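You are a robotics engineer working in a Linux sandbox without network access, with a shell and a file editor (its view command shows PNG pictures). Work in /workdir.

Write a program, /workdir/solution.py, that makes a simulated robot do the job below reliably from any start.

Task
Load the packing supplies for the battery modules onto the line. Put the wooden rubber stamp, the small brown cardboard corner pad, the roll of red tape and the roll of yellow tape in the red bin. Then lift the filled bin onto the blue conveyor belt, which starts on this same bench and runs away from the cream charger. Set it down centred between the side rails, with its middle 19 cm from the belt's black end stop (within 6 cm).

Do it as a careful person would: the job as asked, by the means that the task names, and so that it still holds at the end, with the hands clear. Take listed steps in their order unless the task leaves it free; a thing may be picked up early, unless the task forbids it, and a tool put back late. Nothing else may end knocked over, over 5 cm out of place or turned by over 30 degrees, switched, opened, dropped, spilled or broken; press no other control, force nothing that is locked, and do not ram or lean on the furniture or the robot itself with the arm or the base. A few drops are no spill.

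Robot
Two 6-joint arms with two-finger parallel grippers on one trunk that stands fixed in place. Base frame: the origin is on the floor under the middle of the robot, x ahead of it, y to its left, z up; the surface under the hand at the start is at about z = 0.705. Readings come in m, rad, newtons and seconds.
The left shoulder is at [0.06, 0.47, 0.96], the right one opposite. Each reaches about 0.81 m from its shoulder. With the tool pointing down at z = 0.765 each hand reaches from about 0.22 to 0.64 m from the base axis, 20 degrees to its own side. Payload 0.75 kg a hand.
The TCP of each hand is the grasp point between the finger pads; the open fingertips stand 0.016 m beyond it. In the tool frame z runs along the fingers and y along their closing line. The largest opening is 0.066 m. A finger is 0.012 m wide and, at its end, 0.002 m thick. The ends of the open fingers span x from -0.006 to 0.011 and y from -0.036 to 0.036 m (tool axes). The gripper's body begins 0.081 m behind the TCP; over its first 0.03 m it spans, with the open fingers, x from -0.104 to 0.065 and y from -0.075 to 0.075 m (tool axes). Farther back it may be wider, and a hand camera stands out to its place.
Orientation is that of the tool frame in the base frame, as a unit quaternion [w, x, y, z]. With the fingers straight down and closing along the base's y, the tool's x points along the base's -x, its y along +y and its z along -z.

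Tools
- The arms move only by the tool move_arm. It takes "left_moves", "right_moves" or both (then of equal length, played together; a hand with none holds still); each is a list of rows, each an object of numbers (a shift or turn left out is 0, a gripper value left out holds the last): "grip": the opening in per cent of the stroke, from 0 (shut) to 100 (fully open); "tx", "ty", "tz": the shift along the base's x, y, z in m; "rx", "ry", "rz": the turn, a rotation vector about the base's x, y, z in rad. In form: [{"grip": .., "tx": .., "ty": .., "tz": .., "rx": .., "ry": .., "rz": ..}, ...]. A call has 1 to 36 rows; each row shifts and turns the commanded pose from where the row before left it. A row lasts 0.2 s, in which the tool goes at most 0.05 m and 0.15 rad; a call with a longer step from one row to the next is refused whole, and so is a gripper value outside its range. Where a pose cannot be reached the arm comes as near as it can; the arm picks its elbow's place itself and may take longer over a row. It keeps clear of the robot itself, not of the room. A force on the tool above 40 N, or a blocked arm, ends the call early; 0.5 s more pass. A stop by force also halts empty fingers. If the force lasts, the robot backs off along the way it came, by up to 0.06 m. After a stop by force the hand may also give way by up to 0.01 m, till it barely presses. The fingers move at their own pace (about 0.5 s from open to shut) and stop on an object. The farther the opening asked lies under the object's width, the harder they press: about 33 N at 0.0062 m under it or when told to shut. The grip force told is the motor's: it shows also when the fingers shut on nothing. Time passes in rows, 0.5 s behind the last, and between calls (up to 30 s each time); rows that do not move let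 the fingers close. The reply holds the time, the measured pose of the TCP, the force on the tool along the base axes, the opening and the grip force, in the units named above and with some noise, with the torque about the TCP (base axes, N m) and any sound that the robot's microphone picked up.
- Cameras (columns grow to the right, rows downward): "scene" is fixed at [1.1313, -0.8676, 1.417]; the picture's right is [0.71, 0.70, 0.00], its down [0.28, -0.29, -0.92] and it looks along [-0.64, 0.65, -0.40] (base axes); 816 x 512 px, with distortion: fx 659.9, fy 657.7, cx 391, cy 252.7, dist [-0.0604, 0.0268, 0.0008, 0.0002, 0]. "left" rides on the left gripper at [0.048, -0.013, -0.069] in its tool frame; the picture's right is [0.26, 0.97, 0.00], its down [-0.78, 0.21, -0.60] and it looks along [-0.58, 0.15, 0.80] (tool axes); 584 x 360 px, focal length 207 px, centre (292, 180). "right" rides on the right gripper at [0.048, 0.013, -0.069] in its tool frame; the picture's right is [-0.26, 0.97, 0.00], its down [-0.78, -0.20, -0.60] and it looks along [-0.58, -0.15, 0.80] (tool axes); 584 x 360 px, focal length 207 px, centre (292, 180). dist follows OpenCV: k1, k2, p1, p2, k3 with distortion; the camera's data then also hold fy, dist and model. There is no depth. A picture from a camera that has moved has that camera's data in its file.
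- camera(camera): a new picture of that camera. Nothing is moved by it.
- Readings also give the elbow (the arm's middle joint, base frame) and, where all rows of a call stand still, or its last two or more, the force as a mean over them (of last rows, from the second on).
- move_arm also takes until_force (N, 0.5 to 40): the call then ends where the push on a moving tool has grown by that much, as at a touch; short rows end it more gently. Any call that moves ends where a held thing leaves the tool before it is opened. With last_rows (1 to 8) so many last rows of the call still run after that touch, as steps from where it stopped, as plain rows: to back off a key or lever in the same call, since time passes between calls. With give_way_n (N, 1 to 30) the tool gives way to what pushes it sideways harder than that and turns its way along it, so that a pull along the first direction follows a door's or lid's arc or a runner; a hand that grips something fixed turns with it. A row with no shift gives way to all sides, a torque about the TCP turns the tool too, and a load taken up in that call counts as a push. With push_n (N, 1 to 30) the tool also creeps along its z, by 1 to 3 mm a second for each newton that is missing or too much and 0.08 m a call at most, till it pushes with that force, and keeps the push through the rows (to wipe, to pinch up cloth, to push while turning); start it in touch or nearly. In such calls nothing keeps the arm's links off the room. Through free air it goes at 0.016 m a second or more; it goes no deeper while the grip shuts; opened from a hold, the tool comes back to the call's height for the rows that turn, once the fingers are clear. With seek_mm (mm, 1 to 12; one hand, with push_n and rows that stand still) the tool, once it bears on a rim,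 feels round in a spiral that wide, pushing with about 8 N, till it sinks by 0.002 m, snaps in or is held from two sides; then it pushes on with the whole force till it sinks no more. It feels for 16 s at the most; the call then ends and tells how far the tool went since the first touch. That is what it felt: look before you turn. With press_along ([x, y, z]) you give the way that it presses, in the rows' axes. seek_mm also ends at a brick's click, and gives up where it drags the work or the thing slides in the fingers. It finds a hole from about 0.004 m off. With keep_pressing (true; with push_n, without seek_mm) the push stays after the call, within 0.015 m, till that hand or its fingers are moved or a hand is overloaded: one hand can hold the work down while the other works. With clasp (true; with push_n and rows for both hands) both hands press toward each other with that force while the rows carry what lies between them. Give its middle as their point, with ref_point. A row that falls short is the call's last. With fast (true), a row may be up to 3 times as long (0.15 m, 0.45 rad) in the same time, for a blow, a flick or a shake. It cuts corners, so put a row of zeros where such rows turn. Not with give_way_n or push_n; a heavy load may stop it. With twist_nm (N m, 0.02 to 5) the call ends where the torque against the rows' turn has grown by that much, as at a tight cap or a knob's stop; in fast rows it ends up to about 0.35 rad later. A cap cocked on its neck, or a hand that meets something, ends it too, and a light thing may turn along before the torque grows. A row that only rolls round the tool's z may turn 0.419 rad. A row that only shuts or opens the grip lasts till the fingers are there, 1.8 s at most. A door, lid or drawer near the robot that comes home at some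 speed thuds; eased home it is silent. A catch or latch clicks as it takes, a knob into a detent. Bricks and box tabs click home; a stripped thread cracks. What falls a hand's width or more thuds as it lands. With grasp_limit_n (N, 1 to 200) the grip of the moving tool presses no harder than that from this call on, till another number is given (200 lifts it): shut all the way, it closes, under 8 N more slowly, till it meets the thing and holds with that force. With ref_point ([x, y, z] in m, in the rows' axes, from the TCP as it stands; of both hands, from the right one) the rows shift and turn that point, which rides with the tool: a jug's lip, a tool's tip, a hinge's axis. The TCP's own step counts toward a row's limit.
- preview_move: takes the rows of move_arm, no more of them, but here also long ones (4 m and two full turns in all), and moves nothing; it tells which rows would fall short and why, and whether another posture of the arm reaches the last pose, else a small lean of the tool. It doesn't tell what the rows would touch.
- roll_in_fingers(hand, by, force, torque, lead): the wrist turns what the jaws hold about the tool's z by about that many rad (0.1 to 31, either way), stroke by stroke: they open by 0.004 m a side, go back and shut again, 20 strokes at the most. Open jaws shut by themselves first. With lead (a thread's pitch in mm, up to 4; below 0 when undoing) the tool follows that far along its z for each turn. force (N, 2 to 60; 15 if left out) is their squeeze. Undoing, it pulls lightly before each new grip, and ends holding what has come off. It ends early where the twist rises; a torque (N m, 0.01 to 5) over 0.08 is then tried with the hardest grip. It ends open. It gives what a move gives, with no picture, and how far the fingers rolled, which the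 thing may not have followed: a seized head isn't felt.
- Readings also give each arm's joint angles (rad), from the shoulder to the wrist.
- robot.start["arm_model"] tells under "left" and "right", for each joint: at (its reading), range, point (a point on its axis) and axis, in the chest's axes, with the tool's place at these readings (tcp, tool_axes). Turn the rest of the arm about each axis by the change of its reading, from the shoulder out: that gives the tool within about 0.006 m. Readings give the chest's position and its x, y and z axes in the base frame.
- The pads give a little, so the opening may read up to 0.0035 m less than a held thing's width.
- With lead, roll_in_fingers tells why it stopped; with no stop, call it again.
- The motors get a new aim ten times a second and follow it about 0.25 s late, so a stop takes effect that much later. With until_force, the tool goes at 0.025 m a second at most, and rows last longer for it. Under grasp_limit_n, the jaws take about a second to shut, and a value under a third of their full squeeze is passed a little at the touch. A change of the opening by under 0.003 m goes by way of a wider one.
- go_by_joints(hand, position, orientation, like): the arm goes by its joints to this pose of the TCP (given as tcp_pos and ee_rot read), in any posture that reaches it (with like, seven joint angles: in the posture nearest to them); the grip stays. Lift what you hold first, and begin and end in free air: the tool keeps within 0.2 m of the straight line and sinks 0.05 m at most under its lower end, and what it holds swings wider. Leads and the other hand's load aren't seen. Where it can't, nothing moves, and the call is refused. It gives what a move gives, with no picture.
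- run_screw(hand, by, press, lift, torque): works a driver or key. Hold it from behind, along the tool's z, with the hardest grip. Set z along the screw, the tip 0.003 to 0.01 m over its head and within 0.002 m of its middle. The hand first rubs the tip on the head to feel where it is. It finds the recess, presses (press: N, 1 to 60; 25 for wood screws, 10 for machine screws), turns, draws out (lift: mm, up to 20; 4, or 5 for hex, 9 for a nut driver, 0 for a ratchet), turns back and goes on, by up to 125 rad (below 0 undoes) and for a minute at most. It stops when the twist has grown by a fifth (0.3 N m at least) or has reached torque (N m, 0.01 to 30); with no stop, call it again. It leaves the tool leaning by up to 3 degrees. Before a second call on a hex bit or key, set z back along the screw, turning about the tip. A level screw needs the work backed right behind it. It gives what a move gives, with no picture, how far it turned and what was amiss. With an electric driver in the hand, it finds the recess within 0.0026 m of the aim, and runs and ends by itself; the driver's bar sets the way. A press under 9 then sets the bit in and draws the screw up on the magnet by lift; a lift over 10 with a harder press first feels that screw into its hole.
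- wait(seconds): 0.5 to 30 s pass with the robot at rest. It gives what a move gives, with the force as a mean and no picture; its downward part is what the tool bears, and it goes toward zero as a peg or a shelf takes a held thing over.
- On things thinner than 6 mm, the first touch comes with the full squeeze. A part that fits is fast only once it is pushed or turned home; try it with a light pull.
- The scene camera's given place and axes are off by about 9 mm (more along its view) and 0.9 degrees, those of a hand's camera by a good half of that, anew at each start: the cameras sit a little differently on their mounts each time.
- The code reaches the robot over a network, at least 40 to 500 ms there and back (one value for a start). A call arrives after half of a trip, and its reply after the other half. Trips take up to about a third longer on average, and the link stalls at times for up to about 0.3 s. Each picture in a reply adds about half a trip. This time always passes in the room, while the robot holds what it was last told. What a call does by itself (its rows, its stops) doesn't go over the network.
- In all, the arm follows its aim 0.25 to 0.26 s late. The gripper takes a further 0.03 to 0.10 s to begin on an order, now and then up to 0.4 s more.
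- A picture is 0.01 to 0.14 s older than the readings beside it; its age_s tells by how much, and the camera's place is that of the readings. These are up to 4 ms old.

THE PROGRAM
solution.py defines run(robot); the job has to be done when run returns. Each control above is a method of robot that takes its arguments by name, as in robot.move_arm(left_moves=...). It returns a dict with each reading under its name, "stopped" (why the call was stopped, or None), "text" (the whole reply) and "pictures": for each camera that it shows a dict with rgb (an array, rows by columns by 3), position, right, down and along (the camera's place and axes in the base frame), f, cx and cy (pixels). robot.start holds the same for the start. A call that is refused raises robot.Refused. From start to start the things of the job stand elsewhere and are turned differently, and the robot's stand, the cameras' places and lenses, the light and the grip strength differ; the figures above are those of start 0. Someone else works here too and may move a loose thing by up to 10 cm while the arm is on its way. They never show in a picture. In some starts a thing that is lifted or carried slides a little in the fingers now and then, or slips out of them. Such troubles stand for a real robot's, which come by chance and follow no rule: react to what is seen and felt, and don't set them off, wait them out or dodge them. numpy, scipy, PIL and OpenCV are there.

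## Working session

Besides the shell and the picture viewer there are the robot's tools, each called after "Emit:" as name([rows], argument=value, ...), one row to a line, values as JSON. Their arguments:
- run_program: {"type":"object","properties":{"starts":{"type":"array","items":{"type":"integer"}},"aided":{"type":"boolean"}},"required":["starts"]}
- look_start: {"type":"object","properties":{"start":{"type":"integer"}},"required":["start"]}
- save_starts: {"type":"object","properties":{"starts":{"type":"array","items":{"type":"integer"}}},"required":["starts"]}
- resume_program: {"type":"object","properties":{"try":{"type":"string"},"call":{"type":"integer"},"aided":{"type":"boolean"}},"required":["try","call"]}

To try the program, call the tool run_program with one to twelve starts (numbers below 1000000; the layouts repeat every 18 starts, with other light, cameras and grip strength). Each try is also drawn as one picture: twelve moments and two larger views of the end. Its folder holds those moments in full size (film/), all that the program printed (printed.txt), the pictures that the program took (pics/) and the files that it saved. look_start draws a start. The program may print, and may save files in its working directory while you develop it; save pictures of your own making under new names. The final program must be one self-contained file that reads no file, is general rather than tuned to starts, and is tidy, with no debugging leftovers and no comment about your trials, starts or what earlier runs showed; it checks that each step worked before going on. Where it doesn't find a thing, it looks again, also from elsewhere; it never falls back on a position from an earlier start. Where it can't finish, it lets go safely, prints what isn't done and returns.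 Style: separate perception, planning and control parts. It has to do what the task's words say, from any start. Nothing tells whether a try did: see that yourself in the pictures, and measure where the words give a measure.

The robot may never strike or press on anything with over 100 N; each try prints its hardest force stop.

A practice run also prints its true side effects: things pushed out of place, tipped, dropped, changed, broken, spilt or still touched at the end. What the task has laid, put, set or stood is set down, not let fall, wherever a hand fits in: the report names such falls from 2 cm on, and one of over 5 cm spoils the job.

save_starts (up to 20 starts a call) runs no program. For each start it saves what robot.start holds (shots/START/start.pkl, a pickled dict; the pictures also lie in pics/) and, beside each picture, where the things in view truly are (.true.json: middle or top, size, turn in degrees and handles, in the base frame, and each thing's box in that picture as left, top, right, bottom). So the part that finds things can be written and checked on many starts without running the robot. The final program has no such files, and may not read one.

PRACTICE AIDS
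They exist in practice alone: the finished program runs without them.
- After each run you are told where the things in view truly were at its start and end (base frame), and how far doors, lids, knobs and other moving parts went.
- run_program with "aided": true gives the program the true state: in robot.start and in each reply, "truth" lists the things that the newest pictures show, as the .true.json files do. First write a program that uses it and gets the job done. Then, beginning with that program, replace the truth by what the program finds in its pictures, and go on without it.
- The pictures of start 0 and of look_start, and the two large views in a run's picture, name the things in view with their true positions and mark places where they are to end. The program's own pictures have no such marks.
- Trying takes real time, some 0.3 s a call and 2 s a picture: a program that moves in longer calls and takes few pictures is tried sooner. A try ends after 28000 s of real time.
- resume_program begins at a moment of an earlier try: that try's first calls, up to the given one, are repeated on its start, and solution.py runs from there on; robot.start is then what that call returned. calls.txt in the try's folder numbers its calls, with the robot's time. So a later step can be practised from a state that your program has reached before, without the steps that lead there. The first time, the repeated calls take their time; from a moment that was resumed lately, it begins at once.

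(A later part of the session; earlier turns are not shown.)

Emit:
run_program(starts=[0,1,2,4,5,6,7,8,10,11,12,13], aided=true)

```text
start 0: the program ran to its end; ended at 31 s after 15 calls; force stops 0; side effects: none; picture: runs/006_start0/film.png
truly, at the start (base frame, m): rubber stamp middle [0.332, -0.115, 0.81], turned 90.0 degrees; reject bin top [0.427, 0.098, 0.775], turned -131.0 degrees; insulating tape middle [0.422, -0.13, 0.78], turned 90.0 degrees; insulating tape middle [0.305, -0.353, 0.714], turned 38.0 degrees; cardboard corner pad middle [0.461, -0.211, 0.714], turned -171.0 degrees; reject bin middle [0.427, 0.098, 0.831], turned -131.0 degrees; conveyor loading spot top [0.465, 0.47, 0.76], turned 90.0 degrees; small wooden pallet middle [0.482, 0.04, 0.738], turned 90.0 degrees
truly, at the end (base frame, m): rubber stamp middle [0.332, -0.115, 0.81], turned 90.0 degrees; reject bin top [0.427, 0.098, 0.775], turned -131.0 degrees; insulating tape middle [0.422, -0.13, 0.78], turned 90.0 degrees; insulating tape middle [0.305, -0.353, 0.714], turned 38.0 degrees; cardboard corner pad middle [0.461, -0.211, 0.714], turned -171.0 degrees; reject bin middle [0.427, 0.098, 0.831], turned -131.0 degrees; conveyor loading spot top [0.465, 0.47, 0.76], turned 90.0 degrees; charger switch middle [0.525, -0.34, 0.769], turned to -45.0 degrees (shut -45.0, open 45.0); rag middle [0.68, 0.39, 0.708], its own corners [[0.743, 0.326, 0.706], [0.744, 0.332, 0.708], [0.74, 0.332, 0.709], [0.737, 0.328, 0.711]], 27% lying open
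truly, parts that move: charger switch turns from -45 (shut) to 45 (open) degrees: -45 at the start, -45 to -45 on the way, -45 at the end
   [1] travel left (0.36,0.16,1.05,-20,0,0) err (0.7,-1.0,6.0) (-1.2,-0.1,-0.1) F (14,-15,7)
   [3] travel left (0.44,0.3,1.03,-90,0,0) err (1.1,2.1,0.4) (-0.1,0.2,0.0) F (3,-2,6)
   [5] travel left (0.4,0.4,1,0,0,0) err (0.9,0.9,-1.4) (0.2,-0.1,0.2) F (10,-2,-1)
   [7] travel right (0.33,-0.2,1.03,0,0,0) err (2.9,-0.3,6.6) (1.0,-0.8,0.0) F (12,12,6)
   [9] travel right (0.42,-0.2,1,90,0,0) err (-0.7,-0.3,1.2) (-0.1,0.2,0.1) F (-14,-10,-4)
   [11] travel right (0.42,-0.36,0.98,90,0,0) err (0.9,-1.7,-1.4) (0.2,-0.0,0.2) F (16,6,3)
   [13] travel right (0.36,-0.4,0.98,0,0,0) err (0.8,1.9,0.4) (-0.1,-0.1,-0.2) F (14,4,4)
   [15] look scene : bin(34,-32,-0;-0) pal(-11,6,0;-1) con? cha(-10,5,0;0) sta(-15,7,-0;-3) pad(-14,5,-0;1) red? yel(-14,7,-0;0)
   [15] look left : bin(22,-23,-0;-1) pal(-11,3,-0;-0) con? cha(-8,2,-1;0) sta(-9,1,1;-1) pad(-10,2,-0;1) red? yel(-10,2,1;0)
   [15] look left : bin? pal(-10,2,-0;-0) con? sta(-9,1,1;-1) red?
   [15] look left : bin(22,-25,-0;-1) pal(-5,2,-1;-0) con? cha(-5,0,-0;0) sta(-5,1,1;-1) red?
   [15] look left : bin(23,-26,-0;-1) con(0,-7,0;-1) red?
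   [15] look right : bin(-4,4,-1;0) pal(-2,0,-1;-0) cha(-0,-2,-0;0) sta(-2,-0,0;-1) pad(-1,-1,-0;1) red(-2,-3,0;-0) yel(-3,-0,1;-0)
   [15] look right : bin(-3,5,-1;1) pal(-1,1,-1;0) cha(3,-1,-0;0) sta(-1,0,0;-0) pad(1,0,-0;1) red(0,-2,0;0) yel(-1,0,0;-0)
   [15] look right : bin(-3,5,-1;0) pal(-1,0,-1;0) con(12,-8,-0;-2) sta(-2,-0,0;0) pad(1,-0,-0;0) yel(-1,0,0;-0)
   [15] look right : bin(-2,5,-0;1) pal(0,1,-1;0) cha(4,-2,-0;0) sta(-1,-0,0;0) pad(2,-0,-0;1) red(2,-3,0;-0) yel(0,0,0;-0)
   [15] look right : cha(4,-1,-0;0) pad(3,0,-0;1) red(4,-2,0;0) yel(0,1,0;-0)
calls 16 real 73 s cpu 22

start 1: the program ran to its end; ended at 34 s after 15 calls; force stops 0; side effects: none; picture: runs/006_start1/film.png
truly, at the start (base frame, m): rubber stamp middle [0.406, -0.112, 0.81], turned -56.0 degrees; reject bin top [0.496, 0.073, 0.775], turned -70.0 degrees; insulating tape middle [0.513, -0.13, 0.78], turned 90.0 degrees; insulating tape middle [0.347, -0.226, 0.714], turned 28.0 degrees; cardboard corner pad middle [0.619, -0.226, 0.714], turned 21.0 degrees; reject bin middle [0.496, 0.073, 0.831], turned -70.0 degrees; conveyor loading spot top [0.565, 0.47, 0.76], turned 90.0 degrees
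truly, at the end (base frame, m): rubber stamp middle [0.406, -0.112, 0.81], turned -56.0 degrees; insulating tape middle [0.513, -0.13, 0.78], turned 90.0 degrees; insulating tape middle [0.347, -0.226, 0.714], turned 28.0 degrees; cardboard corner pad middle [0.619, -0.226, 0.714], turned 21.0 degrees; reject bin middle [0.496, 0.073, 0.831], turned -70.0 degrees; conveyor loading spot top [0.565, 0.47, 0.76], turned 90.0 degrees; charger switch middle [0.625, -0.34, 0.769], turned to -45.0 degrees (shut -45.0, open 45.0)
truly, parts that move: charger switch turns from -45 (shut) to 45 (open) degrees: -45 at the start, -45 to -45 on the way, -45 at the end
   [1] travel left (0.36,0.16,1.05,-20,0,0) err (0.3,-1.4,9.6) (-1.7,-0.4,-0.1) F (2,-3,8)
   [3] travel left (0.44,0.3,1.03,-90,0,0) err (1.4,2.9,-1.9) (0.4,-0.2,0.2) F (3,-2,7)
   [5] travel left (0.4,0.4,1,0,0,0) err (0.6,-2.4,-1.9) (-0.0,-0.1,-0.2) F (17,-4,3)
   [7] travel right (0.33,-0.2,1.03,-6.36e-15,0,0) err (1.4,-0.8,4.5) (0.8,-0.8,0.4) F (12,13,5)
   [9] travel right (0.42,-0.2,1,90,0,0) err (0.3,-1.3,2.5) (-0.2,0.3,-0.2) F (-16,-10,-5)
   [11] travel right (0.42,-0.36,0.98,90,0,0) err (-0.7,0.3,-3.3) (0.1,0.1,0.2) F (16,6,2)
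   [13] travel right (0.36,-0.4,0.98,-1.59e-15,0,0) err (0.6,0.4,1.7) (-0.3,0.0,-0.3) F (15,3,2)
   [15] look scene : bin(8,-11,0;-0) pal(12,-11,-0;0) con(7,-12,0;0) cha? sta(13,-12,-0;-0) pad? red(13,-13,-0;0) yel(12,-12,-0;0)
   [15] look left : bin(7,-7,0;-0) pal(9,-7,-1;0) con(10,-9,1;-0) cha? sta(7,-8,-0;-0) pad? red(7,-10,-0;0)
   [15] look left : bin(4,-9,0;-0) pal(6,-8,-0;0) con(4,-10,1;0) cha? sta(5,-10,-0;-1) pad? red(4,-12,-0;0)
   [15] look left : bin(4,-8,0;-0) pal(6,-8,-1;0) con(5,-10,1;0) cha(8,-19,0;0) pad? red(4,-11,-0;0)
   [15] look left : bin(1,-11,0;0) con(0,-13,1;0) pad?
   [15] look right : bin(4,-8,0;-0) pal(5,-9,-1;1) con(1,-11,1;1) cha(12,-15,0;0) sta(6,-12,-0;-0) pad(11,-16,-0;-3) red(5,-14,-0;0) yel(7,-11,0;0)
   [15] look right : bin(6,-6,0;-0) pal(6,-7,-1;1) cha(13,-11,0;1) sta(7,-8,-0;-0) pad(13,-12,-0;-3) red(7,-11,-0;0) yel(8,-8,0;0)
   [15] look right : bin(4,-6,0;0) pal(6,-8,-1;1) con(1,-10,1;0) sta(5,-8,-0;-1) pad(10,-11,-0;-2) red(6,-12,-0;0) yel(6,-9,-0;0)
   [15] look right : bin(5,-3,0;0) pal(6,-6,-1;0) cha(9,-9,1;0) sta(5,-7,-0;-1) red(5,-10,-0;0) yel(6,-7,-0;0)
   [15] look right : cha(9,-9,1;0) sta(4,-6,-1;-1) red(5,-8,-0;0) yel(6,-7,-0;0)
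calls 16 real 65 s cpu 15

start 2: the program ran to its end; ended at 30 s after 15 calls; force stops 0; side effects: none; picture: runs/006_start2/film.png
truly, at the start (base frame, m): rubber stamp middle [0.351, -0.116, 0.81], turned 168.0 degrees; reject bin top [0.439, 0.115, 0.775], turned 99.0 degrees; insulating tape middle [0.461, -0.13, 0.78], turned 90.0 degrees; insulating tape middle [0.302, -0.244, 0.714], turned -1.0 degrees; cardboard corner pad middle [0.409, -0.319, 0.714], turned 98.0 degrees; reject bin middle [0.439, 0.115, 0.831], turned 99.0 degrees; conveyor loading spot top [0.565, 0.47, 0.76], turned 90.0 degrees; small wooden pallet middle [0.521, 0.04, 0.738], turned 90.0 degrees
truly, at the end (base frame, m): rubber stamp middle [0.351, -0.116, 0.81], turned 168.0 degrees; insulating tape middle [0.461, -0.13, 0.78], turned 90.0 degrees; insulating tape middle [0.302, -0.244, 0.714], turned -1.0 degrees; cardboard corner pad middle [0.409, -0.319, 0.714], turned 98.0 degrees; reject bin middle [0.439, 0.115, 0.831], turned 99.0 degrees; conveyor loading spot top [0.565, 0.47, 0.76], turned 90.0 degrees; charger switch middle [0.625, -0.34, 0.769], turned to -45.0 degrees (shut -45.0, open 45.0)
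truly, parts that move: charger switch turns from -45 (shut) to 45 (open) degrees: -45 at the start, -45 to -45 on the way, -45 at the end
   [1] travel left (0.36,0.16,1.05,-20,0,0) err (1.3,1.0,5.6) (-1.2,-0.5,0.1) F (2,-3,6)
   [3] travel left (0.44,0.3,1.03,-90,0,0) err (0.3,-0.5,2.8) (0.2,-0.1,0.0) F (2,-2,7)
   [5] travel left (0.4,0.4,1,-1.59e-15,0,0) err (-0.0,-0.1,-3.3) (-0.1,0.2,-0.2) F (17,-4,4)
   [7] travel right (0.33,-0.2,1.03,6.36e-15,0,0) err (2.8,-0.4,5.2) (0.5,-0.7,0.3) F (13,14,6)
   [9] travel right (0.42,-0.2,1,90,0,0) err (-0.1,0.6,1.7) (0.2,0.5,-0.1) F (-16,-11,-7)
   [11] travel right (0.42,-0.36,0.98,90,0,0) err (0.6,-0.9,-2.8) (-0.0,0.2,0.0) F (16,5,3)
   [13] travel right (0.36,-0.4,0.98,0,0,0) err (1.1,-0.4,0.6) (-0.5,-0.1,-0.6) F (14,3,2)
   [15] look scene : bin(-22,-13,0;-0) pal(1,-12,-0;0) con(-23,-20,0;0) cha(-15,-15,-0;0) sta(-16,-14,-0;12) pad? red(-17,-16,-0;0) yel(-18,-15,-0;-0)
   [15] look left : bin(-19,-13,-0;1) con(-16,-21,1;0) sta(-15,-16,-0;9) pad(-9,-21,-0;2) red(-15,-22,0;0) yel?
   [15] look left : bin(-17,-13,0;0) pal(3,-14,-0;1) con(-18,-21,1;0) sta(-15,-15,-0;7) pad(-13,-21,0;2) red(-16,-21,-0;0) yel?
   [15] look left : bin(-16,-11,0;0) pal(4,-10,-0;0) con(-15,-16,1;-0) cha(-17,-13,0;-0) sta(-17,-10,-0;7) pad(-18,-14,0;1) yel?
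   [15] look left : bin(-16,-11,0;0) con(-15,-16,1;-0) yel?
   [15] look right : bin(-13,-9,0;-0) pal(-20,-9,-1;0) cha(-12,-11,0;0) sta(-12,-9,-0;5) pad(-13,-13,-0;1) red(-16,-12,-0;0) yel(-14,-10,-0;-0)
   [15] look right : bin(-12,-8,0;-0) pal(-18,-9,-1;0) cha(-9,-10,0;0) sta(-11,-9,-1;4) pad(-10,-11,-0;1) red(-13,-12,0;0) yel(-12,-9,-0;-0)
   [15] look right : bin(-11,-7,0;-0) pal(-15,-8,-1;0) con(-13,-12,1;0) sta(-10,-8,-1;3) pad(-9,-10,-0;1) red(-11,-11,0;0) yel(-10,-9,-0;0)
   [15] look right : bin(-11,-6,0;-0) pal(-14,-8,-1;0) cha(-6,-8,0;0) sta(-10,-8,-1;3) pad(-8,-9,-0;1) red(-10,-10,0;0) yel(-10,-8,-0;0)
   [15] look right : cha(-5,-8,0;0) pad(-7,-9,-1;1) red(-9,-10,0;0) yel(-9,-8,-0;0)
calls 16 real 53 s cpu 12

start 4: the program ran to its end; ended at 30 s after 15 calls; force stops 0; side effects: none; picture: runs/006_start4/film.png
truly, at the start (base frame, m): rubber stamp middle [0.362, 0.006, 0.81], turned -64.0 degrees; reject bin top [0.544, 0.097, 0.775], turned -20.0 degrees; insulating tape middle [0.453, -0.13, 0.78], turned 90.0 degrees; insulating tape middle [0.302, -0.314, 0.714], turned -58.0 degrees; cardboard corner pad middle [0.449, -0.217, 0.714], turned 31.0 degrees; reject bin middle [0.544, 0.097, 0.831], turned -20.0 degrees; small wooden pallet middle [0.513, 0.04, 0.738], turned 90.0 degrees
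truly, at the end (base frame, m): rubber stamp middle [0.362, 0.006, 0.81], turned -64.0 degrees; reject bin top [0.544, 0.097, 0.775], turned -20.0 degrees; insulating tape middle [0.453, -0.13, 0.78], turned 90.0 degrees; insulating tape middle [0.302, -0.314, 0.714], turned -58.0 degrees; cardboard corner pad middle [0.449, -0.217, 0.714], turned 31.0 degrees; reject bin middle [0.544, 0.097, 0.831], turned -20.0 degrees; conveyor loading spot top [0.515, 0.47, 0.76], turned 90.0 degrees; charger switch middle [0.575, -0.34, 0.769], turned to -45.0 degrees (shut -45.0, open 45.0); rag middle [0.73, 0.39, 0.708], its own corners [[0.793, 0.326, 0.706], [0.794, 0.332, 0.708], [0.79, 0.332, 0.709], [0.787, 0.328, 0.711]], 27% lying open
truly, parts that move: charger switch turns from -45 (shut) to 45 (open) degrees: -45 at the start, -45 to -45 on the way, -45 at the end
   [1] travel left (0.36,0.16,1.05,-20,0,0) err (2.3,-0.7,6.3) (-1.2,-0.7,0.1) F (-14,13,-8)
   [3] travel left (0.44,0.3,1.03,-90,0,0) err (0.2,0.8,-0.0) (0.2,-0.1,-0.4) F (2,-2,8)
   [5] travel left (0.4,0.4,1,0,0,0) err (-0.2,-0.7,-2.1) (-0.1,0.0,0.4) F (15,-3,4)
   [7] travel right (0.33,-0.2,1.03,-6.36e-15,0,0) err (2.8,-0.6,5.4) (0.7,-0.5,-0.0) F (12,15,7)
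   [9] travel right (0.42,-0.2,1,90,0,0) err (0.4,1.0,2.5) (0.5,0.3,-0.1) F (-12,-9,-4)
   [11] travel right (0.42,-0.36,0.98,90,0,0) err (0.2,-1.9,-2.6) (0.0,0.5,0.4) F (17,6,3)
   [13] travel right (0.36,-0.4,0.98,-1.59e-15,0,0) err (0.4,-0.2,0.2) (-0.7,-0.1,-0.7) F (15,3,2)
   [15] look scene : bin(3,9,0;-0) pal(1,5,-0;1) con? cha? sta? pad(2,2,-0;1) red(0,-0,0;-0) yel(2,5,-0;0)
   [15] look left : bin(8,5,0;0) pal(6,2,-0;0) con? cha? sta(5,1,-1;0) pad(7,0,-1;0) yel(6,1,0;0)
   [15] look left : bin(8,4,0;0) pal(6,2,-0;0) con? cha? sta(5,1,-1;1) pad(7,-0,-0;0) red(7,-2,-0;-0) yel(7,0,0;-0)
   [15] look left : bin(5,3,0;0) pal(5,3,-0;1) con? cha(11,-2,-0;0) sta(3,0,-1;1) red(6,-2,-0;-0) yel(5,0,1;-0)
   [15] look left : bin(3,1,-0;1) pal(3,1,-0;1) con(-6,-8,0;1)
   [15] look right : bin(4,0,-0;1) pal(4,0,-1;1) con(-6,-8,1;1) cha(13,-3,0;1) sta(4,-3,-1;1) pad(7,-3,-1;1) red(8,-5,-0;-0) yel(5,-2,0;-0)
   [15] look right : bin(5,2,-0;1) pal(5,1,-1;1) cha(15,-1,0;1) sta(5,-2,-1;1) pad(10,-2,-1;1) red(10,-4,-0;-0) yel(7,-1,0;-0)
   [15] look right : bin(4,3,-0;1) pal(5,1,-1;1) con(-5,-6,2;1) sta(4,-2,-1;1) pad(10,-2,-1;0) yel(7,-1,0;-0)
   [15] look right : bin(5,5,-0;1) pal(6,2,-1;1) cha(15,-0,1;1) sta(5,-0,-1;1) pad(10,0,-1;1) red(11,-3,-0;-0) yel(8,1,0;0)
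   [15] look right : cha(15,1,1;1) pad(11,1,-1;1) red(11,-2,-0;-0) yel(8,2,0;0)
calls 16 real 65 s cpu 17

start 5: the program ran to its end; ended at 28 s after 15 calls; force stops 0; side effects: none; picture: runs/006_start5/film.png
truly, at the start (base frame, m): rubber stamp middle [0.398, -0.093, 0.81], turned 155.0 degrees; reject bin top [0.503, 0.068, 0.775], turned -107.0 degrees; insulating tape middle [0.496, -0.13, 0.78], turned 90.0 degrees; insulating tape middle [0.287, -0.253, 0.714], turned -90.0 degrees; cardboard corner pad middle [0.655, -0.277, 0.714], turned 23.0 degrees; reject bin middle [0.503, 0.068, 0.831], turned -107.0 degrees; conveyor loading spot top [0.465, 0.47, 0.76], turned 90.0 degrees
truly, at the end (base frame, m): rubber stamp middle [0.398, -0.093, 0.81], turned 155.0 degrees; insulating tape middle [0.496, -0.13, 0.78], turned 90.0 degrees; insulating tape middle [0.287, -0.253, 0.714], turned -90.0 degrees; cardboard corner pad middle [0.655, -0.277, 0.714], turned 23.0 degrees; reject bin middle [0.503, 0.068, 0.831], turned -107.0 degrees; conveyor loading spot top [0.465, 0.47, 0.76], turned 90.0 degrees; charger switch middle [0.525, -0.34, 0.769], turned to -45.0 degrees (shut -45.0, open 45.0); rag middle [0.68, 0.39, 0.708], its own corners [[0.743, 0.327, 0.706], [0.744, 0.332, 0.708], [0.74, 0.332, 0.709], [0.737, 0.328, 0.711]], 27% lying open
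truly, parts that move: charger switch turns from -45 (shut) to 45 (open) degrees: -45 at the start, -45 to -45 on the way, -45 at the end
   [1] travel left (0.36,0.16,1.05,-20,0,0) err (1.9,-0.0,8.0) (-1.3,-0.6,-0.1) F (-14,13,-7)
   [3] travel left (0.44,0.3,1.03,-90,0,0) err (0.2,0.5,-2.2) (0.3,0.2,0.0) F (-2,0,4)
   [5] travel left (0.4,0.4,1,-1.59e-15,0,0) err (0.8,-0.2,-0.6) (-0.2,0.1,-0.1) F (16,-3,4)
   [7] travel right (0.33,-0.2,1.03,0,0,0) err (1.4,-1.2,6.6) (0.8,-0.5,0.2) F (12,12,5)
   [9] travel right (0.42,-0.2,1,90,0,0) err (1.3,0.1,1.6) (0.3,-0.3,-0.0) F (-15,-11,-7)
   [11] travel right (0.42,-0.36,0.98,90,0,0) err (-0.3,-0.4,-1.6) (-0.3,0.8,-0.1) F (15,6,2)
   [13] travel right (0.36,-0.4,0.98,1.59e-15,0,0) err (-0.3,-1.1,0.3) (-0.5,-0.2,-0.0) F (14,5,2)
   [15] look scene : bin(-20,-14,-0;0) pal(-7,-12,0;0) con(-17,-22,0;-0) cha(-18,-16,0;-0) sta? pad(-17,-15,-0;1) red(-18,-15,-0;0) yel(-18,-13,-0;-0)
   [15] look left : bin(1,-4,1;-0) pal(11,-4,-0;-0) con(2,-4,-0;-0) cha(-1,-7,-0;-1) sta(1,-5,-2;-0) red(-2,-5,-0;-0) yel(0,-5,-0;-0)
   [15] look left : bin(3,-5,1;-0) pal(12,-5,-1;-0) con(4,-6,0;-0) cha(1,-8,-0;-1) sta(2,-6,-2;-0) red(-0,-7,-0;-0)
   [15] look left : bin(4,-3,1;-0) pal(14,-5,-1;-0) con(7,-6,0;-0) cha(2,-7,-0;-1) sta(3,-5,-2;-0) red(1,-6,-0;-0)
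   [15] look left : bin(4,-4,1;0) con(7,-7,1;-0)
   [15] look right : bin(6,-2,1;0) pal(14,-4,-1;-0) con(7,-5,1;-0) cha(3,-6,-0;-1) sta(5,-3,-1;-0) pad(4,-7,-0;0) red(2,-3,-0;-0) yel(4,-4,0;-0)
   [15] look right : bin(9,-0,1;0) pal(14,-2,-2;-0) cha(7,-3,0;-0) sta(9,-1,-2;-0) pad(10,-6,0;-0) red(7,-1,-0;-0) yel(8,-2,0;-0)
   [15] look right : bin(8,1,1;1) pal(14,-2,-2;-0) con(8,-4,1;-0) sta(8,-1,-1;-0) pad(12,-6,-0;-1) red(7,-2,-0;-0) yel(8,-3,0;-0)
   [15] look right : bin(10,2,1;1) pal(14,-1,-2;-0) con(8,-3,1;-0) cha(8,-3,0;-0) sta(9,0,-1;-0) pad(12,-3,0;-1) red(9,-1,-0;-0) yel(9,-1,0;-0)
   [15] look right : cha(8,-2,0;-0) sta(9,-0,-1;-0) pad(11,-2,0;-0) yel(9,-1,0;0)
calls 16 real 50 s cpu 11

start 6: the program ran to its end; ended at 28 s after 15 calls; force stops 0; side effects: none; picture: runs/006_start6/film.png
truly, at the start (base frame, m): rubber stamp middle [0.382, -0.102, 0.81], turned -69.0 degrees; reject bin top [0.441, 0.099, 0.775], turned 105.0 degrees; insulating tape middle [0.466, -0.13, 0.78], turned 90.0 degrees; insulating tape middle [0.303, -0.236, 0.714], turned -134.0 degrees; cardboard corner pad middle [0.57, -0.236, 0.714], turned -23.0 degrees; reject bin middle [0.441, 0.099, 0.831], turned 105.0 degrees; conveyor loading spot top [0.465, 0.47, 0.76], turned 90.0 degrees; charger switch middle [0.525, -0.34, 0.769], turned to -45.0 degrees (shut -45.0, open 45.0); small wooden pallet middle [0.526, 0.04, 0.738], turned 90.0 degrees
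truly, at the end (base frame, m): rubber stamp middle [0.382, -0.102, 0.81], turned -69.0 degrees; reject bin top [0.441, 0.099, 0.775], turned 105.0 degrees; insulating tape middle [0.466, -0.13, 0.78], turned 90.0 degrees; insulating tape middle [0.303, -0.236, 0.714], turned -134.0 degrees; cardboard corner pad middle [0.57, -0.236, 0.714], turned -23.0 degrees; reject bin middle [0.441, 0.099, 0.831], turned 105.0 degrees; conveyor loading spot top [0.465, 0.47, 0.76], turned 90.0 degrees; charger switch middle [0.525, -0.34, 0.769], turned to -45.0 degrees (shut -45.0, open 45.0); rag middle [0.68, 0.39, 0.708], its own corners [[0.743, 0.327, 0.706], [0.744, 0.332, 0.708], [0.74, 0.332, 0.709], [0.737, 0.328, 0.711]], 27% lying open
truly, parts that move: charger switch turns from -45 (shut) to 45 (open) degrees: -45 at the start, -45 to -45 on the way, -45 at the end
   [1] travel left (0.36,0.16,1.05,-20,0,0) err (1.9,0.7,6.9) (-1.5,-0.5,0.1) F (-12,10,-6)
   [3] travel left (0.44,0.3,1.03,-90,0,0) err (1.0,-0.0,-0.1) (0.4,-0.2,-0.3) F (2,-2,7)
   [5] travel left (0.4,0.4,1,1.59e-15,0,0) err (-0.2,0.1,-2.5) (0.0,0.6,0.0) F (16,-4,4)
   [7] travel right (0.33,-0.2,1.03,0,0,0) err (-0.1,0.2,5.7) (0.7,-0.5,0.3) F (12,14,7)
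   [9] travel right (0.42,-0.2,1,90,0,0) err (-0.3,-1.2,1.6) (0.3,0.1,-0.3) F (-16,-11,-6)
   [11] travel right (0.42,-0.36,0.98,90,0,0) err (1.4,1.2,-2.0) (0.0,0.1,0.3) F (15,6,2)
   [13] travel right (0.36,-0.4,0.98,1.59e-15,0,0) err (-0.9,-2.6,0.9) (-0.2,-0.1,-0.2) F (14,4,2)
   [15] look scene : bin(5,14,0;-0) pal(16,14,0;-0) con(8,13,0;-0) cha(8,12,0;-0) sta(8,14,-0;2) pad(7,12,-0;2) red(7,13,-0;-0) yel(7,13,-0;0)
   [15] look left : bin(7,-3,1;1) pal(13,-2,-1;1) con(1,-4,0;1) sta(11,-5,0;1) red(11,-5,0;0)
   [15] look left : bin(5,-8,1;1) pal(12,-7,-1;1) con(1,-10,0;1) red(12,-12,0;-0)
   [15] look left : bin(2,-8,1;0) pal(8,-6,-2;1) con(-4,-10,1;1) cha(13,-9,-0;1) sta(6,-9,-0;1) pad(10,-7,0;3)
   [15] look left : bin(2,-8,1;0) con(-4,-10,1;1)
   [15] look right : bin(5,-3,1;0) pal(10,-3,-2;1) cha(16,-6,-0;1) sta(8,-5,-0;1) pad(13,-3,1;2) red(10,-8,-0;-0) yel(10,-5,0;0)
   [15] look right : bin(4,-2,1;0) pal(9,-3,-2;1) cha(14,-6,-0;1) sta(7,-5,-0;1) pad(12,-4,0;2) red(8,-8,-0;-0) yel(8,-4,0;0)
   [15] look right : bin(2,-2,1;0) pal(7,-4,-2;1) sta(5,-5,0;0) pad(9,-6,0;2) red(6,-8,-0;-0) yel(6,-5,0;-0)
   [15] look right : bin(3,0,1;0) pal(7,-3,-2;0) cha(7,-6,0;0) sta(3,-4,0;0) pad(8,-4,0;1) red(5,-6,-0;-0) yel(5,-3,0;-0)
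   [15] look right : cha(7,-5,0;0) sta(4,-4,0;0) red(5,-5,-0;-0) yel(5,-2,0;0)
calls 16 real 56 s cpu 11

start 7: the program ran to its end; ended at 28 s after 15 calls; force stops 0; side effects: none; picture: runs/006_start7/film.png
truly, at the start (base frame, m): rubber stamp middle [0.33, -0.128, 0.81], turned 15.0 degrees; reject bin top [0.413, 0.076, 0.775], turned -118.0 degrees; insulating tape middle [0.431, -0.13, 0.78], turned 90.0 degrees; insulating tape middle [0.308, -0.343, 0.714], turned 40.0 degrees; cardboard corner pad middle [0.423, -0.218, 0.714], turned -169.0 degrees; reject bin middle [0.413, 0.076, 0.831], turned -118.0 degrees; conveyor loading spot top [0.515, 0.47, 0.76], turned 90.0 degrees; small wooden pallet middle [0.491, 0.04, 0.738], turned 90.0 degrees
truly, at the end (base frame, m): rubber stamp middle [0.33, -0.128, 0.81], turned 15.0 degrees; insulating tape middle [0.431, -0.13, 0.78], turned 90.0 degrees; insulating tape middle [0.308, -0.343, 0.714], turned 40.0 degrees; cardboard corner pad middle [0.423, -0.218, 0.714], turned -169.0 degrees; reject bin middle [0.413, 0.076, 0.831], turned -118.0 degrees; conveyor loading spot top [0.515, 0.47, 0.76], turned 90.0 degrees; charger switch middle [0.575, -0.34, 0.769], turned to -45.0 degrees (shut -45.0, open 45.0); rag middle [0.73, 0.39, 0.708], its own corners [[0.793, 0.327, 0.706], [0.794, 0.332, 0.708], [0.79, 0.332, 0.709], [0.787, 0.328, 0.711]], 27% lying open
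truly, parts that move: charger switch turns from -45 (shut) to 45 (open) degrees: -45 at the start, -45 to -45 on the way, -45 at the end
   [1] travel left (0.36,0.16,1.05,-20,0,0) err (1.0,-1.1,4.7) (-1.2,-0.5,-0.4) F (-0,-0,4)
   [3] travel left (0.44,0.3,1.03,-90,0,0) err (-1.6,2.8,0.4) (0.1,0.0,0.4) F (1,-1,6)
   [5] travel left (0.4,0.4,1,0,0,0) err (0.6,-1.4,1.3) (-0.2,0.1,-0.3) F (14,-4,2)
   [7] travel right (0.33,-0.2,1.03,0,0,0) err (1.9,-2.4,7.1) (0.8,-1.2,0.3) F (0,2,7)
   [9] travel right (0.42,-0.2,1,90,0,0) err (-1.6,-0.2,-0.1) (-0.2,0.1,-0.3) F (-14,-9,-5)
   [11] travel right (0.42,-0.36,0.98,90,0,0) err (0.4,0.8,-2.6) (-0.0,0.2,0.1) F (16,6,3)
   [13] travel right (0.36,-0.4,0.98,0,0,0) err (0.7,0.5,2.4) (-0.2,0.2,-0.3) F (13,4,2)
   [15] look scene : bin(1,23,-0;-1) pal(1,16,-0;-1) con? cha(-4,13,0;-1) sta(-1,18,-0;-2) pad(-86,78,66;87) red(-6,18,-0;0) yel(-1,17,0;0)
   [15] look left : bin(-3,19,-0;-1) con? sta(-4,9,0;-2) pad?
   [15] look left : bin(-5,-5,1;-1) pal(-5,-6,-1;-0) con? sta(-5,-5,0;-0) pad? red(-6,-5,-0;0)
   [15] look left : bin(-4,-4,1;-1) pal(-3,-3,-1;-0) con? cha(-4,-6,0;-0) sta(-4,-2,-0;-0) pad? red(-6,-1,-1;0)
   [15] look left : bin(-5,-4,1;-1) pal(-3,-2,-1;-0) con? pad?
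   [15] look right : bin(-2,-1,2;-0) pal(-1,-0,-1;-0) con? cha(-0,-4,0;-0) sta(-2,-1,-0;0) pad(-2,-2,-0;0) red(-3,-3,-0;0) yel(-1,-1,-0;0)
   [15] look right : bin(-1,1,2;-0) pal(-0,1,-1;-0) con? cha(1,-2,0;-0) sta(-2,-0,-0;1) pad(-1,-1,-0;0) red(-2,-2,-0;0) yel(-1,-0,-0;-0)
   [15] look right : bin(-1,2,2;-0) pal(0,1,-1;-0) con? sta(-2,1,0;1) pad(0,-1,-1;0) yel(-0,0,-0;-0)
   [15] look right : bin(0,2,2;-0) pal(1,2,-1;0) con? cha(3,-1,0;-0) sta(-0,1,0;1) pad(1,0,-1;0) red(-0,-1,-0;0) yel(1,1,-0;-0)
   [15] look right : con? cha(2,-1,0;-0) pad(1,1,-1;0) red(0,-1,-0;0) yel(0,2,0;-0)
calls 16 real 59 s cpu 18

start 8: the program ran to its end; ended at 28 s after 15 calls; force stops 0; side effects: none; picture: runs/006_start8/film.png
truly, at the start (base frame, m): rubber stamp middle [0.358, -0.081, 0.81], turned -140.0 degrees; reject bin top [0.467, 0.116, 0.775], turned -96.0 degrees; insulating tape middle [0.466, -0.08, 0.78], turned 90.0 degrees; insulating tape middle [0.311, -0.249, 0.714], turned 150.0 degrees; cardboard corner pad middle [0.601, -0.162, 0.714], turned -15.0 degrees; reject bin middle [0.467, 0.116, 0.831], turned -96.0 degrees; conveyor loading spot top [0.565, 0.52, 0.76], turned 90.0 degrees; small wooden pallet middle [0.526, 0.09, 0.738], turned 90.0 degrees
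truly, at the end (base frame, m): rubber stamp middle [0.358, -0.081, 0.81], turned -140.0 degrees; insulating tape middle [0.466, -0.08, 0.78], turned 90.0 degrees; insulating tape middle [0.311, -0.249, 0.714], turned 150.0 degrees; cardboard corner pad middle [0.601, -0.162, 0.714], turned -15.0 degrees; reject bin middle [0.467, 0.116, 0.831], turned -96.0 degrees; conveyor loading spot top [0.565, 0.52, 0.76], turned 90.0 degrees; charger switch middle [0.625, -0.29, 0.769], turned to -45.0 degrees (shut -45.0, open 45.0); small wooden pallet middle [0.526, 0.09, 0.738], turned 90.0 degrees
truly, parts that move: charger switch turns from -45 (shut) to 45 (open) degrees: -45 at the start, -45 to -45 on the way, -45 at the end; sprung contact pin slides from 0 (shut) to 3 (open) mm: -0 at the start, -0 to -0 on the way, -0 at the end
   [1] travel left (0.36,0.16,1.05,-20,0,0) err (4.2,-0.8,8.3) (-1.6,-0.7,-0.1) F (-13,13,-8)
   [3] travel left (0.44,0.3,1.03,-90,0,0) err (-1.9,1.3,-3.6) (0.5,0.0,0.2) F (3,-2,7)
   [5] travel left (0.4,0.4,1,-1.59e-15,0,0) err (-1.6,-2.0,0.7) (0.1,0.0,0.1) F (15,-4,4)
   [7] travel right (0.33,-0.2,1.03,6.36e-15,0,0) err (3.6,-1.2,6.3) (0.7,-0.9,0.4) F (13,14,5)
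   [9] travel right (0.42,-0.2,1,90,0,0) err (-1.6,0.7,1.7) (-0.2,0.5,-0.3) F (-8,-5,-1)
   [11] travel right (0.42,-0.36,0.98,90,0,0) err (0.8,-1.1,-2.1) (-0.1,0.5,-0.0) F (16,6,2)
   [13] travel right (0.36,-0.4,0.98,1.59e-15,0,0) err (0.4,0.8,-0.6) (-0.6,-0.3,0.2) F (14,5,2)
   [15] look scene : bin(7,-22,0;1) pal(10,-19,-0;1) con(-3,-19,0;1) cha? sta(13,-23,-0;1) pad? red(17,-26,-0;0) yel(13,-21,-0;0)
   [15] look left : bin(-1,-7,-0;1) pal(2,-7,-0;1) con(-2,-7,1;1) cha? sta(2,-12,-0;1) pad? red(2,-11,-0;0)
   [15] look left : bin(-4,-5,0;0) pal(-1,-4,-0;1) con(-7,-5,1;0) cha? sta(-3,-8,-0;1) pad? red(-2,-9,-0;0)
   [15] look left : bin(-3,-7,0;1) pal(-0,-5,-0;1) con(-4,-6,1;0) cha(4,-9,-0;0) sta(-1,-9,-0;1) pad? red(-0,-11,-0;0)
   [15] look left : bin(-5,-9,0;1) pal(-2,-7,-0;1) con(-7,-7,1;1) pad?
   [15] look right : bin(-1,-3,0;1) pal(2,-2,-0;1) cha(11,-6,-0;0) sta(3,-6,-0;1) pad(7,-4,-0;2) red(4,-9,-0;-0) yel(3,-4,-0;0)
   [15] look right : bin(0,0,0;1) pal(2,-0,-1;1) cha(10,-2,0;1) sta(2,-3,-0;0) pad(6,-1,-0;2) red(4,-5,-0;-0) yel(3,-2,-0;0)
   [15] look right : bin(-0,1,0;1) pal(2,-0,-1;1) con(-5,-1,1;1) cha(9,-2,0;1) sta(1,-3,-0;0) pad(6,-1,-0;2) red(3,-5,-0;-0) yel(2,-2,-0;-0)
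   [15] look right : bin(0,3,0;2) pal(2,1,-1;1) cha(8,-1,0;0) sta(1,-1,-0;0) pad(7,0,-0;1) red(3,-3,-0;-0) yel(2,0,0;-0)
   [15] look right : cha(7,-0,1;0) red(3,-2,-0;-0) yel(2,1,-0;-0)
calls 16 real 56 s cpu 15

start 10: the program ran to its end; ended at 33 s after 15 calls; force stops 0; side effects: none; picture: runs/006_start10/film.png
truly, at the start (base frame, m): rubber stamp middle [0.371, -0.123, 0.81], turned -119.0 degrees; reject bin top [0.438, 0.067, 0.775], turned 108.0 degrees; insulating tape middle [0.461, -0.13, 0.78], turned 90.0 degrees; insulating tape middle [0.347, -0.263, 0.714], turned -27.0 degrees; cardboard corner pad middle [0.542, -0.228, 0.714], turned 17.0 degrees; reject bin middle [0.438, 0.067, 0.831], turned 108.0 degrees; conveyor loading spot top [0.565, 0.47, 0.76], turned 90.0 degrees; small wooden pallet middle [0.521, 0.04, 0.738], turned 90.0 degrees
truly, at the end (base frame, m): rubber stamp middle [0.371, -0.123, 0.81], turned -119.0 degrees; reject bin top [0.438, 0.067, 0.775], turned 108.0 degrees; insulating tape middle [0.461, -0.13, 0.78], turned 90.0 degrees; insulating tape middle [0.347, -0.263, 0.714], turned -27.0 degrees; cardboard corner pad middle [0.542, -0.228, 0.714], turned 17.0 degrees; reject bin middle [0.438, 0.067, 0.831], turned 108.0 degrees; conveyor loading spot top [0.565, 0.47, 0.76], turned 90.0 degrees; charger switch middle [0.625, -0.34, 0.769], turned to -45.0 degrees (shut -45.0, open 45.0)
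truly, parts that move: charger switch turns from -45 (shut) to 45 (open) degrees: -45 at the start, -45 to -45 on the way, -45 at the end
   [1] travel left (0.36,0.16,1.05,-20,0,0) err (2.3,1.0,7.0) (-1.2,-0.4,-0.0) F (1,-4,7)
   [3] travel left (0.44,0.3,1.03,-90,0,0) err (-0.3,-1.1,0.4) (-0.2,-0.0,-0.2) F (1,-1,7)
   [5] travel left (0.4,0.4,1,-1.59e-15,0,0) err (-0.1,-1.0,-0.6) (0.1,0.7,0.0) F (15,-3,4)
   [7] travel right (0.33,-0.2,1.03,6.36e-15,0,0) err (0.5,0.2,5.5) (0.9,-0.8,0.2) F (12,13,6)
   [9] travel right (0.42,-0.2,1,90,0,0) err (2.7,-1.1,0.9) (0.0,0.2,-0.0) F (-10,-6,-4)
   [11] travel right (0.42,-0.36,0.98,90,0,0) err (-1.4,2.3,-1.4) (-0.1,-0.0,-0.1) F (16,6,4)
   [13] travel right (0.36,-0.4,0.98,1.59e-15,0,0) err (0.3,-0.1,0.6) (-0.1,-0.0,0.2) F (14,5,3)
   [15] look scene : bin(-5,19,0;-0) pal(-1,16,0;-1) con(5,16,0;-1) cha? sta(-5,18,-0;-3) pad(-8,14,-0;-2) red(-9,17,-0;-0) yel(-6,16,-0;-0)
   [15] look left : bin(-1,-4,1;1) pal(0,-5,-1;-0) con(4,-5,1;-0) cha? sta(-1,-6,-0;-1) red(-2,-7,0;-0)
   [15] look left : bin(-4,-5,1;0) pal(-3,-4,-1;-0) con(-1,-5,0;-0) cha? sta(-4,-5,-0;-1) red(-4,-7,0;-0)
   [15] look left : bin(-4,-3,1;1) pal(-4,-3,-1;-0) con(-1,-4,1;-0) cha(3,-11,0;1)
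   [15] look left : bin(-6,-8,1;1) con(-7,-9,1;0)
   [15] look right : pal(-2,-5,-1;0) cha(10,-13,0;1) sta(-1,-7,-0;-1) pad(3,-6,-0;-0) red(-1,-11,-0;-0) yel(0,-6,0;0)
   [15] look right : bin(-3,-2,1;1) pal(-0,-2,-1;1) cha(10,-6,1;1) sta(1,-6,-0;-1) pad(5,-4,-0;-0) red(2,-9,-0;-0) yel(2,-4,-0;0)
   [15] look right : bin(-5,-3,1;1) pal(-3,-5,-1;0) con(-4,-6,1;0) sta(-4,-6,-0;-1) pad(1,-7,-1;-1) red(-3,-9,-0;-0) yel(-2,-6,-0;0)
   [15] look right : bin(-4,-2,1;1) pal(-2,-3,-2;0) con(-4,-4,1;0) cha(4,-6,1;1) sta(-3,-4,-0;-1) pad(1,-5,-1;-0) red(-2,-7,-0;-0) yel(-2,-4,-0;0)
   [15] look right : cha(4,-5,1;1) sta(-2,-4,-0;-1) red(-1,-6,-0;-0) yel(-1,-4,-0;0)
calls 16 real 65 s cpu 14

start 11: the program ran to its end; ended at 32 s after 15 calls; force stops 0; side effects: none; picture: runs/006_start11/film.png
truly, at the start (base frame, m): rubber stamp middle [0.416, -0.132, 0.81], turned 23.0 degrees; reject bin top [0.577, 0.053, 0.775], turned -66.0 degrees; insulating tape middle [0.516, -0.13, 0.78], turned 90.0 degrees; insulating tape middle [0.309, -0.185, 0.714], turned 49.0 degrees; cardboard corner pad middle [0.564, -0.204, 0.714], turned 7.0 degrees; reject bin middle [0.577, 0.053, 0.831], turned -66.0 degrees; conveyor loading spot top [0.465, 0.47, 0.76], turned 90.0 degrees
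truly, at the end (base frame, m): rubber stamp middle [0.416, -0.132, 0.81], turned 23.0 degrees; insulating tape middle [0.516, -0.13, 0.78], turned 90.0 degrees; insulating tape middle [0.309, -0.185, 0.714], turned 49.0 degrees; cardboard corner pad middle [0.564, -0.204, 0.714], turned 7.0 degrees; reject bin middle [0.577, 0.053, 0.831], turned -66.0 degrees; conveyor loading spot top [0.465, 0.47, 0.76], turned 90.0 degrees; charger switch middle [0.525, -0.34, 0.769], turned to -45.0 degrees (shut -45.0, open 45.0); rag middle [0.68, 0.39, 0.708], its own corners [[0.743, 0.326, 0.706], [0.744, 0.332, 0.708], [0.74, 0.332, 0.709], [0.737, 0.328, 0.711]], 27% lying open
truly, parts that move: charger switch turns from -45 (shut) to 45 (open) degrees: -45 at the start, -45 to -45 on the way, -45 at the end
   [1] travel left (0.36,0.16,1.05,-20,0,0) err (1.4,0.1,5.1) (-1.3,-0.1,-0.1) F (-0,-0,4)
   [3] travel left (0.44,0.3,1.03,-90,0,0) err (0.6,1.9,1.7) (-0.2,0.0,-0.0) F (2,-2,7)
   [5] travel left (0.4,0.4,1,1.59e-15,0,0) err (0.2,-1.4,-1.2) (0.2,0.3,0.0) F (16,-4,4)
   [7] travel right (0.33,-0.2,1.03,6.36e-15,0,0) err (3.4,-0.6,5.8) (0.6,-0.7,0.2) F (13,14,7)
   [9] travel right (0.42,-0.2,1,90,0,0) err (-0.5,-0.0,2.9) (0.3,0.3,-0.1) F (-17,-11,-7)
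   [11] travel right (0.42,-0.36,0.98,90,0,0) err (0.7,-1.9,-3.5) (-0.1,0.5,0.3) F (18,5,2)
   [13] travel right (0.36,-0.4,0.98,0,0,0) err (-0.3,1.9,0.7) (-0.5,0.0,-0.0) F (16,5,3)
   [15] look scene : bin(2,17,0;-1) pal(1,12,-0;-1) con? cha(-3,12,0;-1) sta(-2,15,-0;-0) pad(-2,13,-0;-1) red(-6,17,-0;-0) yel(-1,14,-0;0)
   [15] look left : bin(2,-0,1;0) pal(2,-1,-0;-0) con? sta(0,-1,-0;-1) red(-2,-0,0;-0)
   [15] look left : bin(3,-1,1;0) pal(2,-0,-1;-0) con? red(-2,1,-0;-0)
   [15] look left : bin(4,-2,1;0) pal(4,-0,-1;-0) con? cha(2,-3,-0;-0) sta(1,-1,-0;-1) red(1,-0,0;-0)
   [15] look left : con(11,-14,0;-1)
   [15] look right : bin(5,-1,1;-0) pal(5,-1,-1;-0) con(6,-1,1;-0) cha(3,-4,-0;-0) sta(2,-2,-0;-1) pad(4,-3,-0;0) red(1,-2,-0;-0) yel(3,-2,-0;0)
   [15] look right : bin(5,-1,1;0) pal(5,-1,-1;-0) cha(3,-3,-0;-0) sta(2,-1,-0;-0) pad(5,-2,-0;-0) red(2,-1,-0;-0) yel(3,-2,-0;0)
   [15] look right : bin(4,-1,1;-0) pal(4,-2,-1;-0) con(-1,-1,1;-0) sta(-0,-1,-0;-0) pad(2,-3,-0;-0) red(0,-2,-0;-0) yel(1,-2,-0;-0)
   [15] look right : bin(4,1,1;-0) pal(5,-1,-1;-0) con(-1,0,1;-0) cha(1,-2,0;-0) sta(1,-0,-0;-0) pad(3,-2,-0;-0) red(1,-1,-0;-0) yel(2,-1,0;0)
   [15] look right : cha(1,-2,0;-0) sta(1,-1,-0;-0) red(1,-1,-0;-0) yel(2,-1,0;0)
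calls 16 real 67 s cpu 15

start 12: the program ran to its end; ended at 28 s after 15 calls; force stops 0; side effects: none; picture: runs/006_start12/film.png
truly, at the start (base frame, m): rubber stamp middle [0.388, -0.113, 0.81], turned 31.0 degrees; reject bin top [0.493, 0.121, 0.775], turned -73.0 degrees; insulating tape middle [0.471, -0.13, 0.78], turned 90.0 degrees; insulating tape middle [0.286, -0.237, 0.714], turned -47.0 degrees; cardboard corner pad middle [0.555, -0.229, 0.714], turned -16.0 degrees; reject bin middle [0.493, 0.121, 0.831], turned -73.0 degrees; conveyor loading spot top [0.515, 0.47, 0.76], turned 90.0 degrees; small wooden pallet middle [0.531, 0.04, 0.738], turned 90.0 degrees
truly, at the end (base frame, m): rubber stamp middle [0.388, -0.113, 0.81], turned 31.0 degrees; insulating tape middle [0.471, -0.13, 0.78], turned 90.0 degrees; insulating tape middle [0.286, -0.237, 0.714], turned -47.0 degrees; cardboard corner pad middle [0.555, -0.229, 0.714], turned -16.0 degrees; reject bin middle [0.493, 0.121, 0.831], turned -73.0 degrees; conveyor loading spot top [0.515, 0.47, 0.76], turned 90.0 degrees; charger switch middle [0.575, -0.34, 0.769], turned to -45.0 degrees (shut -45.0, open 45.0); rag middle [0.73, 0.39, 0.708], its own corners [[0.793, 0.327, 0.706], [0.794, 0.332, 0.708], [0.79, 0.332, 0.709], [0.787, 0.328, 0.711]], 27% lying open
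truly, parts that move: charger switch turns from -45 (shut) to 45 (open) degrees: -45 at the start, -45 to -45 on the way, -45 at the end
   [1] travel left (0.36,0.16,1.05,-20,0,0) err (1.9,1.5,8.0) (-1.1,-0.7,-0.1) F (-13,12,-7)
   [3] travel left (0.44,0.3,1.03,-90,0,0) err (0.4,-0.3,-2.0) (0.4,0.0,0.0) F (2,-2,6)
   [5] travel left (0.4,0.4,1,0,0,0) err (-0.5,-0.5,-2.1) (-0.2,0.3,0.0) F (16,-4,3)
   [7] travel right (0.33,-0.2,1.03,6.36e-15,0,0) err (1.0,-0.6,5.5) (0.9,-0.6,0.3) F (12,12,5)
   [9] travel right (0.42,-0.2,1,90,0,0) err (1.9,1.8,1.0) (0.4,0.3,0.1) F (-15,-10,-6)
   [11] travel right (0.42,-0.36,0.98,90,0,0) err (-1.8,-0.9,-3.0) (-0.3,0.1,-0.3) F (16,6,3)
   [13] travel right (0.36,-0.4,0.98,0,0,0) err (0.6,1.7,1.2) (-0.0,-0.0,-0.0) F (11,3,1)
   [15] look scene : bin(-13,13,0;-1) pal(-9,10,0;0) con? cha(-7,9,0;0) sta(-11,10,0;-4) pad(-9,9,-0;1) red(-14,9,-0;0) yel(-11,10,-0;-0)
   [15] look left : bin(0,-2,1;-0) pal(3,-3,0;0) con? sta(-0,-4,-1;-2) red(0,-5,0;0)
   [15] look left : bin(1,-1,1;-0) pal(4,-0,0;0) con? sta(-1,-2,-1;-1) red(-0,-2,-0;0)
   [15] look left : bin(-0,-1,1;-0) pal(3,1,0;0) con? cha(4,-2,-0;0) sta(-1,-1,-1;-1) pad(2,-1,-0;1) red(-1,-1,-0;0) yel(2,-2,0;-0)
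   [15] look left : bin(-0,-1,1;-0) con?
   [15] look right : bin(6,9,1;-0) pal(9,8,-0;0) con? cha(13,5,-0;0) sta(7,6,-0;-0) pad(11,7,-0;1) red(8,6,-0;0) yel(9,7,0;-0)
   [15] look right : bin(7,10,1;0) pal(10,9,-0;0) con? cha(13,6,-0;1) sta(8,7,-0;0) pad(12,8,-0;1) red(9,5,-0;0) yel(9,7,0;-0)
   [15] look right : bin(7,10,1;0) pal(9,8,-0;0) con? sta(6,7,-0;1) pad(11,7,-0;1) red(8,5,-0;0) yel(8,7,1;0)
   [15] look right : bin(7,11,1;1) pal(9,9,-0;0) con? cha(13,6,-0;0) sta(7,8,-0;1) pad(12,8,-0;1) red(9,6,-0;0) yel(9,8,1;0)
   [15] look right : con? cha(13,7,-0;0) sta(8,8,-0;0) yel(9,9,0;-0)
calls 16 real 60 s cpu 12

start 13: the program ran to its end; ended at 29 s after 15 calls; force stops 0; side effects: none; picture: runs/006_start13/film.png
truly, at the start (base frame, m): rubber stamp middle [0.404, -0.083, 0.81], turned 81.0 degrees; reject bin top [0.519, 0.152, 0.775], turned -54.0 degrees; insulating tape middle [0.516, -0.08, 0.78], turned 90.0 degrees; insulating tape middle [0.402, -0.22, 0.714], turned 94.0 degrees; cardboard corner pad middle [0.559, -0.171, 0.714], turned 98.0 degrees; reject bin middle [0.519, 0.152, 0.831], turned -54.0 degrees; conveyor loading spot top [0.615, 0.52, 0.76], turned 90.0 degrees; small wooden pallet middle [0.576, 0.09, 0.738], turned 90.0 degrees
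truly, at the end (base frame, m): rubber stamp middle [0.404, -0.083, 0.81], turned 81.0 degrees; insulating tape middle [0.516, -0.08, 0.78], turned 90.0 degrees; insulating tape middle [0.402, -0.22, 0.714], turned 94.0 degrees; cardboard corner pad middle [0.559, -0.171, 0.714], turned 98.0 degrees; reject bin middle [0.519, 0.152, 0.831], turned -54.0 degrees; conveyor loading spot top [0.615, 0.52, 0.76], turned 90.0 degrees; charger switch middle [0.675, -0.29, 0.769], turned to -45.0 degrees (shut -45.0, open 45.0); small wooden pallet middle [0.576, 0.09, 0.738], turned 90.0 degrees
truly, parts that move: charger switch turns from -45 (shut) to 45 (open) degrees: -45 at the start, -45 to -45 on the way, -45 at the end; sprung contact pin slides from 0 (shut) to 3 (open) mm: -0 at the start, -0 to -0 on the way, -0 at the end
   [1] travel left (0.36,0.16,1.05,-20,0,0) err (2.5,-0.2,6.0) (-1.4,-0.7,-0.1) F (-14,12,-9)
   [3] travel left (0.44,0.3,1.03,-90,0,0) err (0.3,1.2,-0.3) (0.4,-0.2,-0.0) F (4,-2,8)
   [5] travel left (0.4,0.4,1,1.59e-15,0,0) err (-1.3,-1.0,-2.1) (-0.2,0.3,0.3) F (15,-4,3)
   [7] travel right (0.33,-0.2,1.03,0,0,0) err (0.5,0.3,6.4) (0.6,-0.7,0.4) F (11,12,6)
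   [9] travel right (0.42,-0.2,1,90,0,0) err (1.9,1.4,0.9) (0.1,0.4,-0.2) F (-16,-10,-7)
   [11] travel right (0.42,-0.36,0.98,90,0,0) err (-0.1,-0.9,-2.2) (0.0,0.4,0.2) F (16,6,3)
   [13] travel right (0.36,-0.4,0.98,1.59e-15,0,0) err (-1.1,-0.5,-0.9) (-0.3,0.3,-0.1) F (13,4,2)
   [15] look scene : bin(-0,0,-0;-0) pal(4,-2,-0;-0) con(3,0,0;-0) cha? sta(0,-2,0;-3) pad(2,-3,-0;-1) red(0,-4,-0;-0) yel(2,-2,0;0)
   [15] look left : bin(7,-1,0;-0) pal(9,-3,-1;-0) con(12,-3,1;-0) cha? sta(5,-3,-0;-0) red(5,-6,0;-0)
   [15] look left : bin(6,-2,0;-0) pal(7,-2,-1;-0) con(8,-2,0;-0) cha? sta(3,-3,-0;-1) red(1,-6,0;-0)
   [15] look left : bin(1,-3,0;0) pal(3,-2,-1;-0) con(3,-2,0;0) cha(3,-10,-0;0) sta(-1,-5,-0;-1) red(-2,-7,0;-0)
   [15] look left : con(-4,-7,0;1)
   [15] look right : bin(-1,-7,0;1) pal(1,-5,-1;0) cha(5,-10,0;0) sta(-1,-7,0;0) pad(2,-9,-0;0) red(-2,-10,0;-0) yel(1,-7,-0;0)
   [15] look right : bin(1,-3,0;1) pal(2,-3,-1;0) cha(5,-6,0;0) sta(1,-3,0;0) pad(2,-5,-0;0) red(-1,-6,0;-0) yel(1,-4,-0;0)
   [15] look right : bin(-1,-2,1;0) pal(1,-4,-1;0) cha(2,-6,1;0) sta(-2,-4,0;-0) pad(0,-6,-1;-0) red(-3,-7,0;-0) yel(-1,-5,-0;-0)
   [15] look right : bin(-1,-1,1;0) pal(1,-3,-1;-0) cha(0,-6,0;-0) sta(-3,-4,0;-0) pad(-0,-5,-1;-0) red(-3,-5,0;-0) yel(-2,-4,-0;-0)
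   [15] look right : cha(-1,-6,1;-0) sta(-3,-3,0;-0) red(-4,-4,0;-0)
calls 16 real 63 s cpu 14
```

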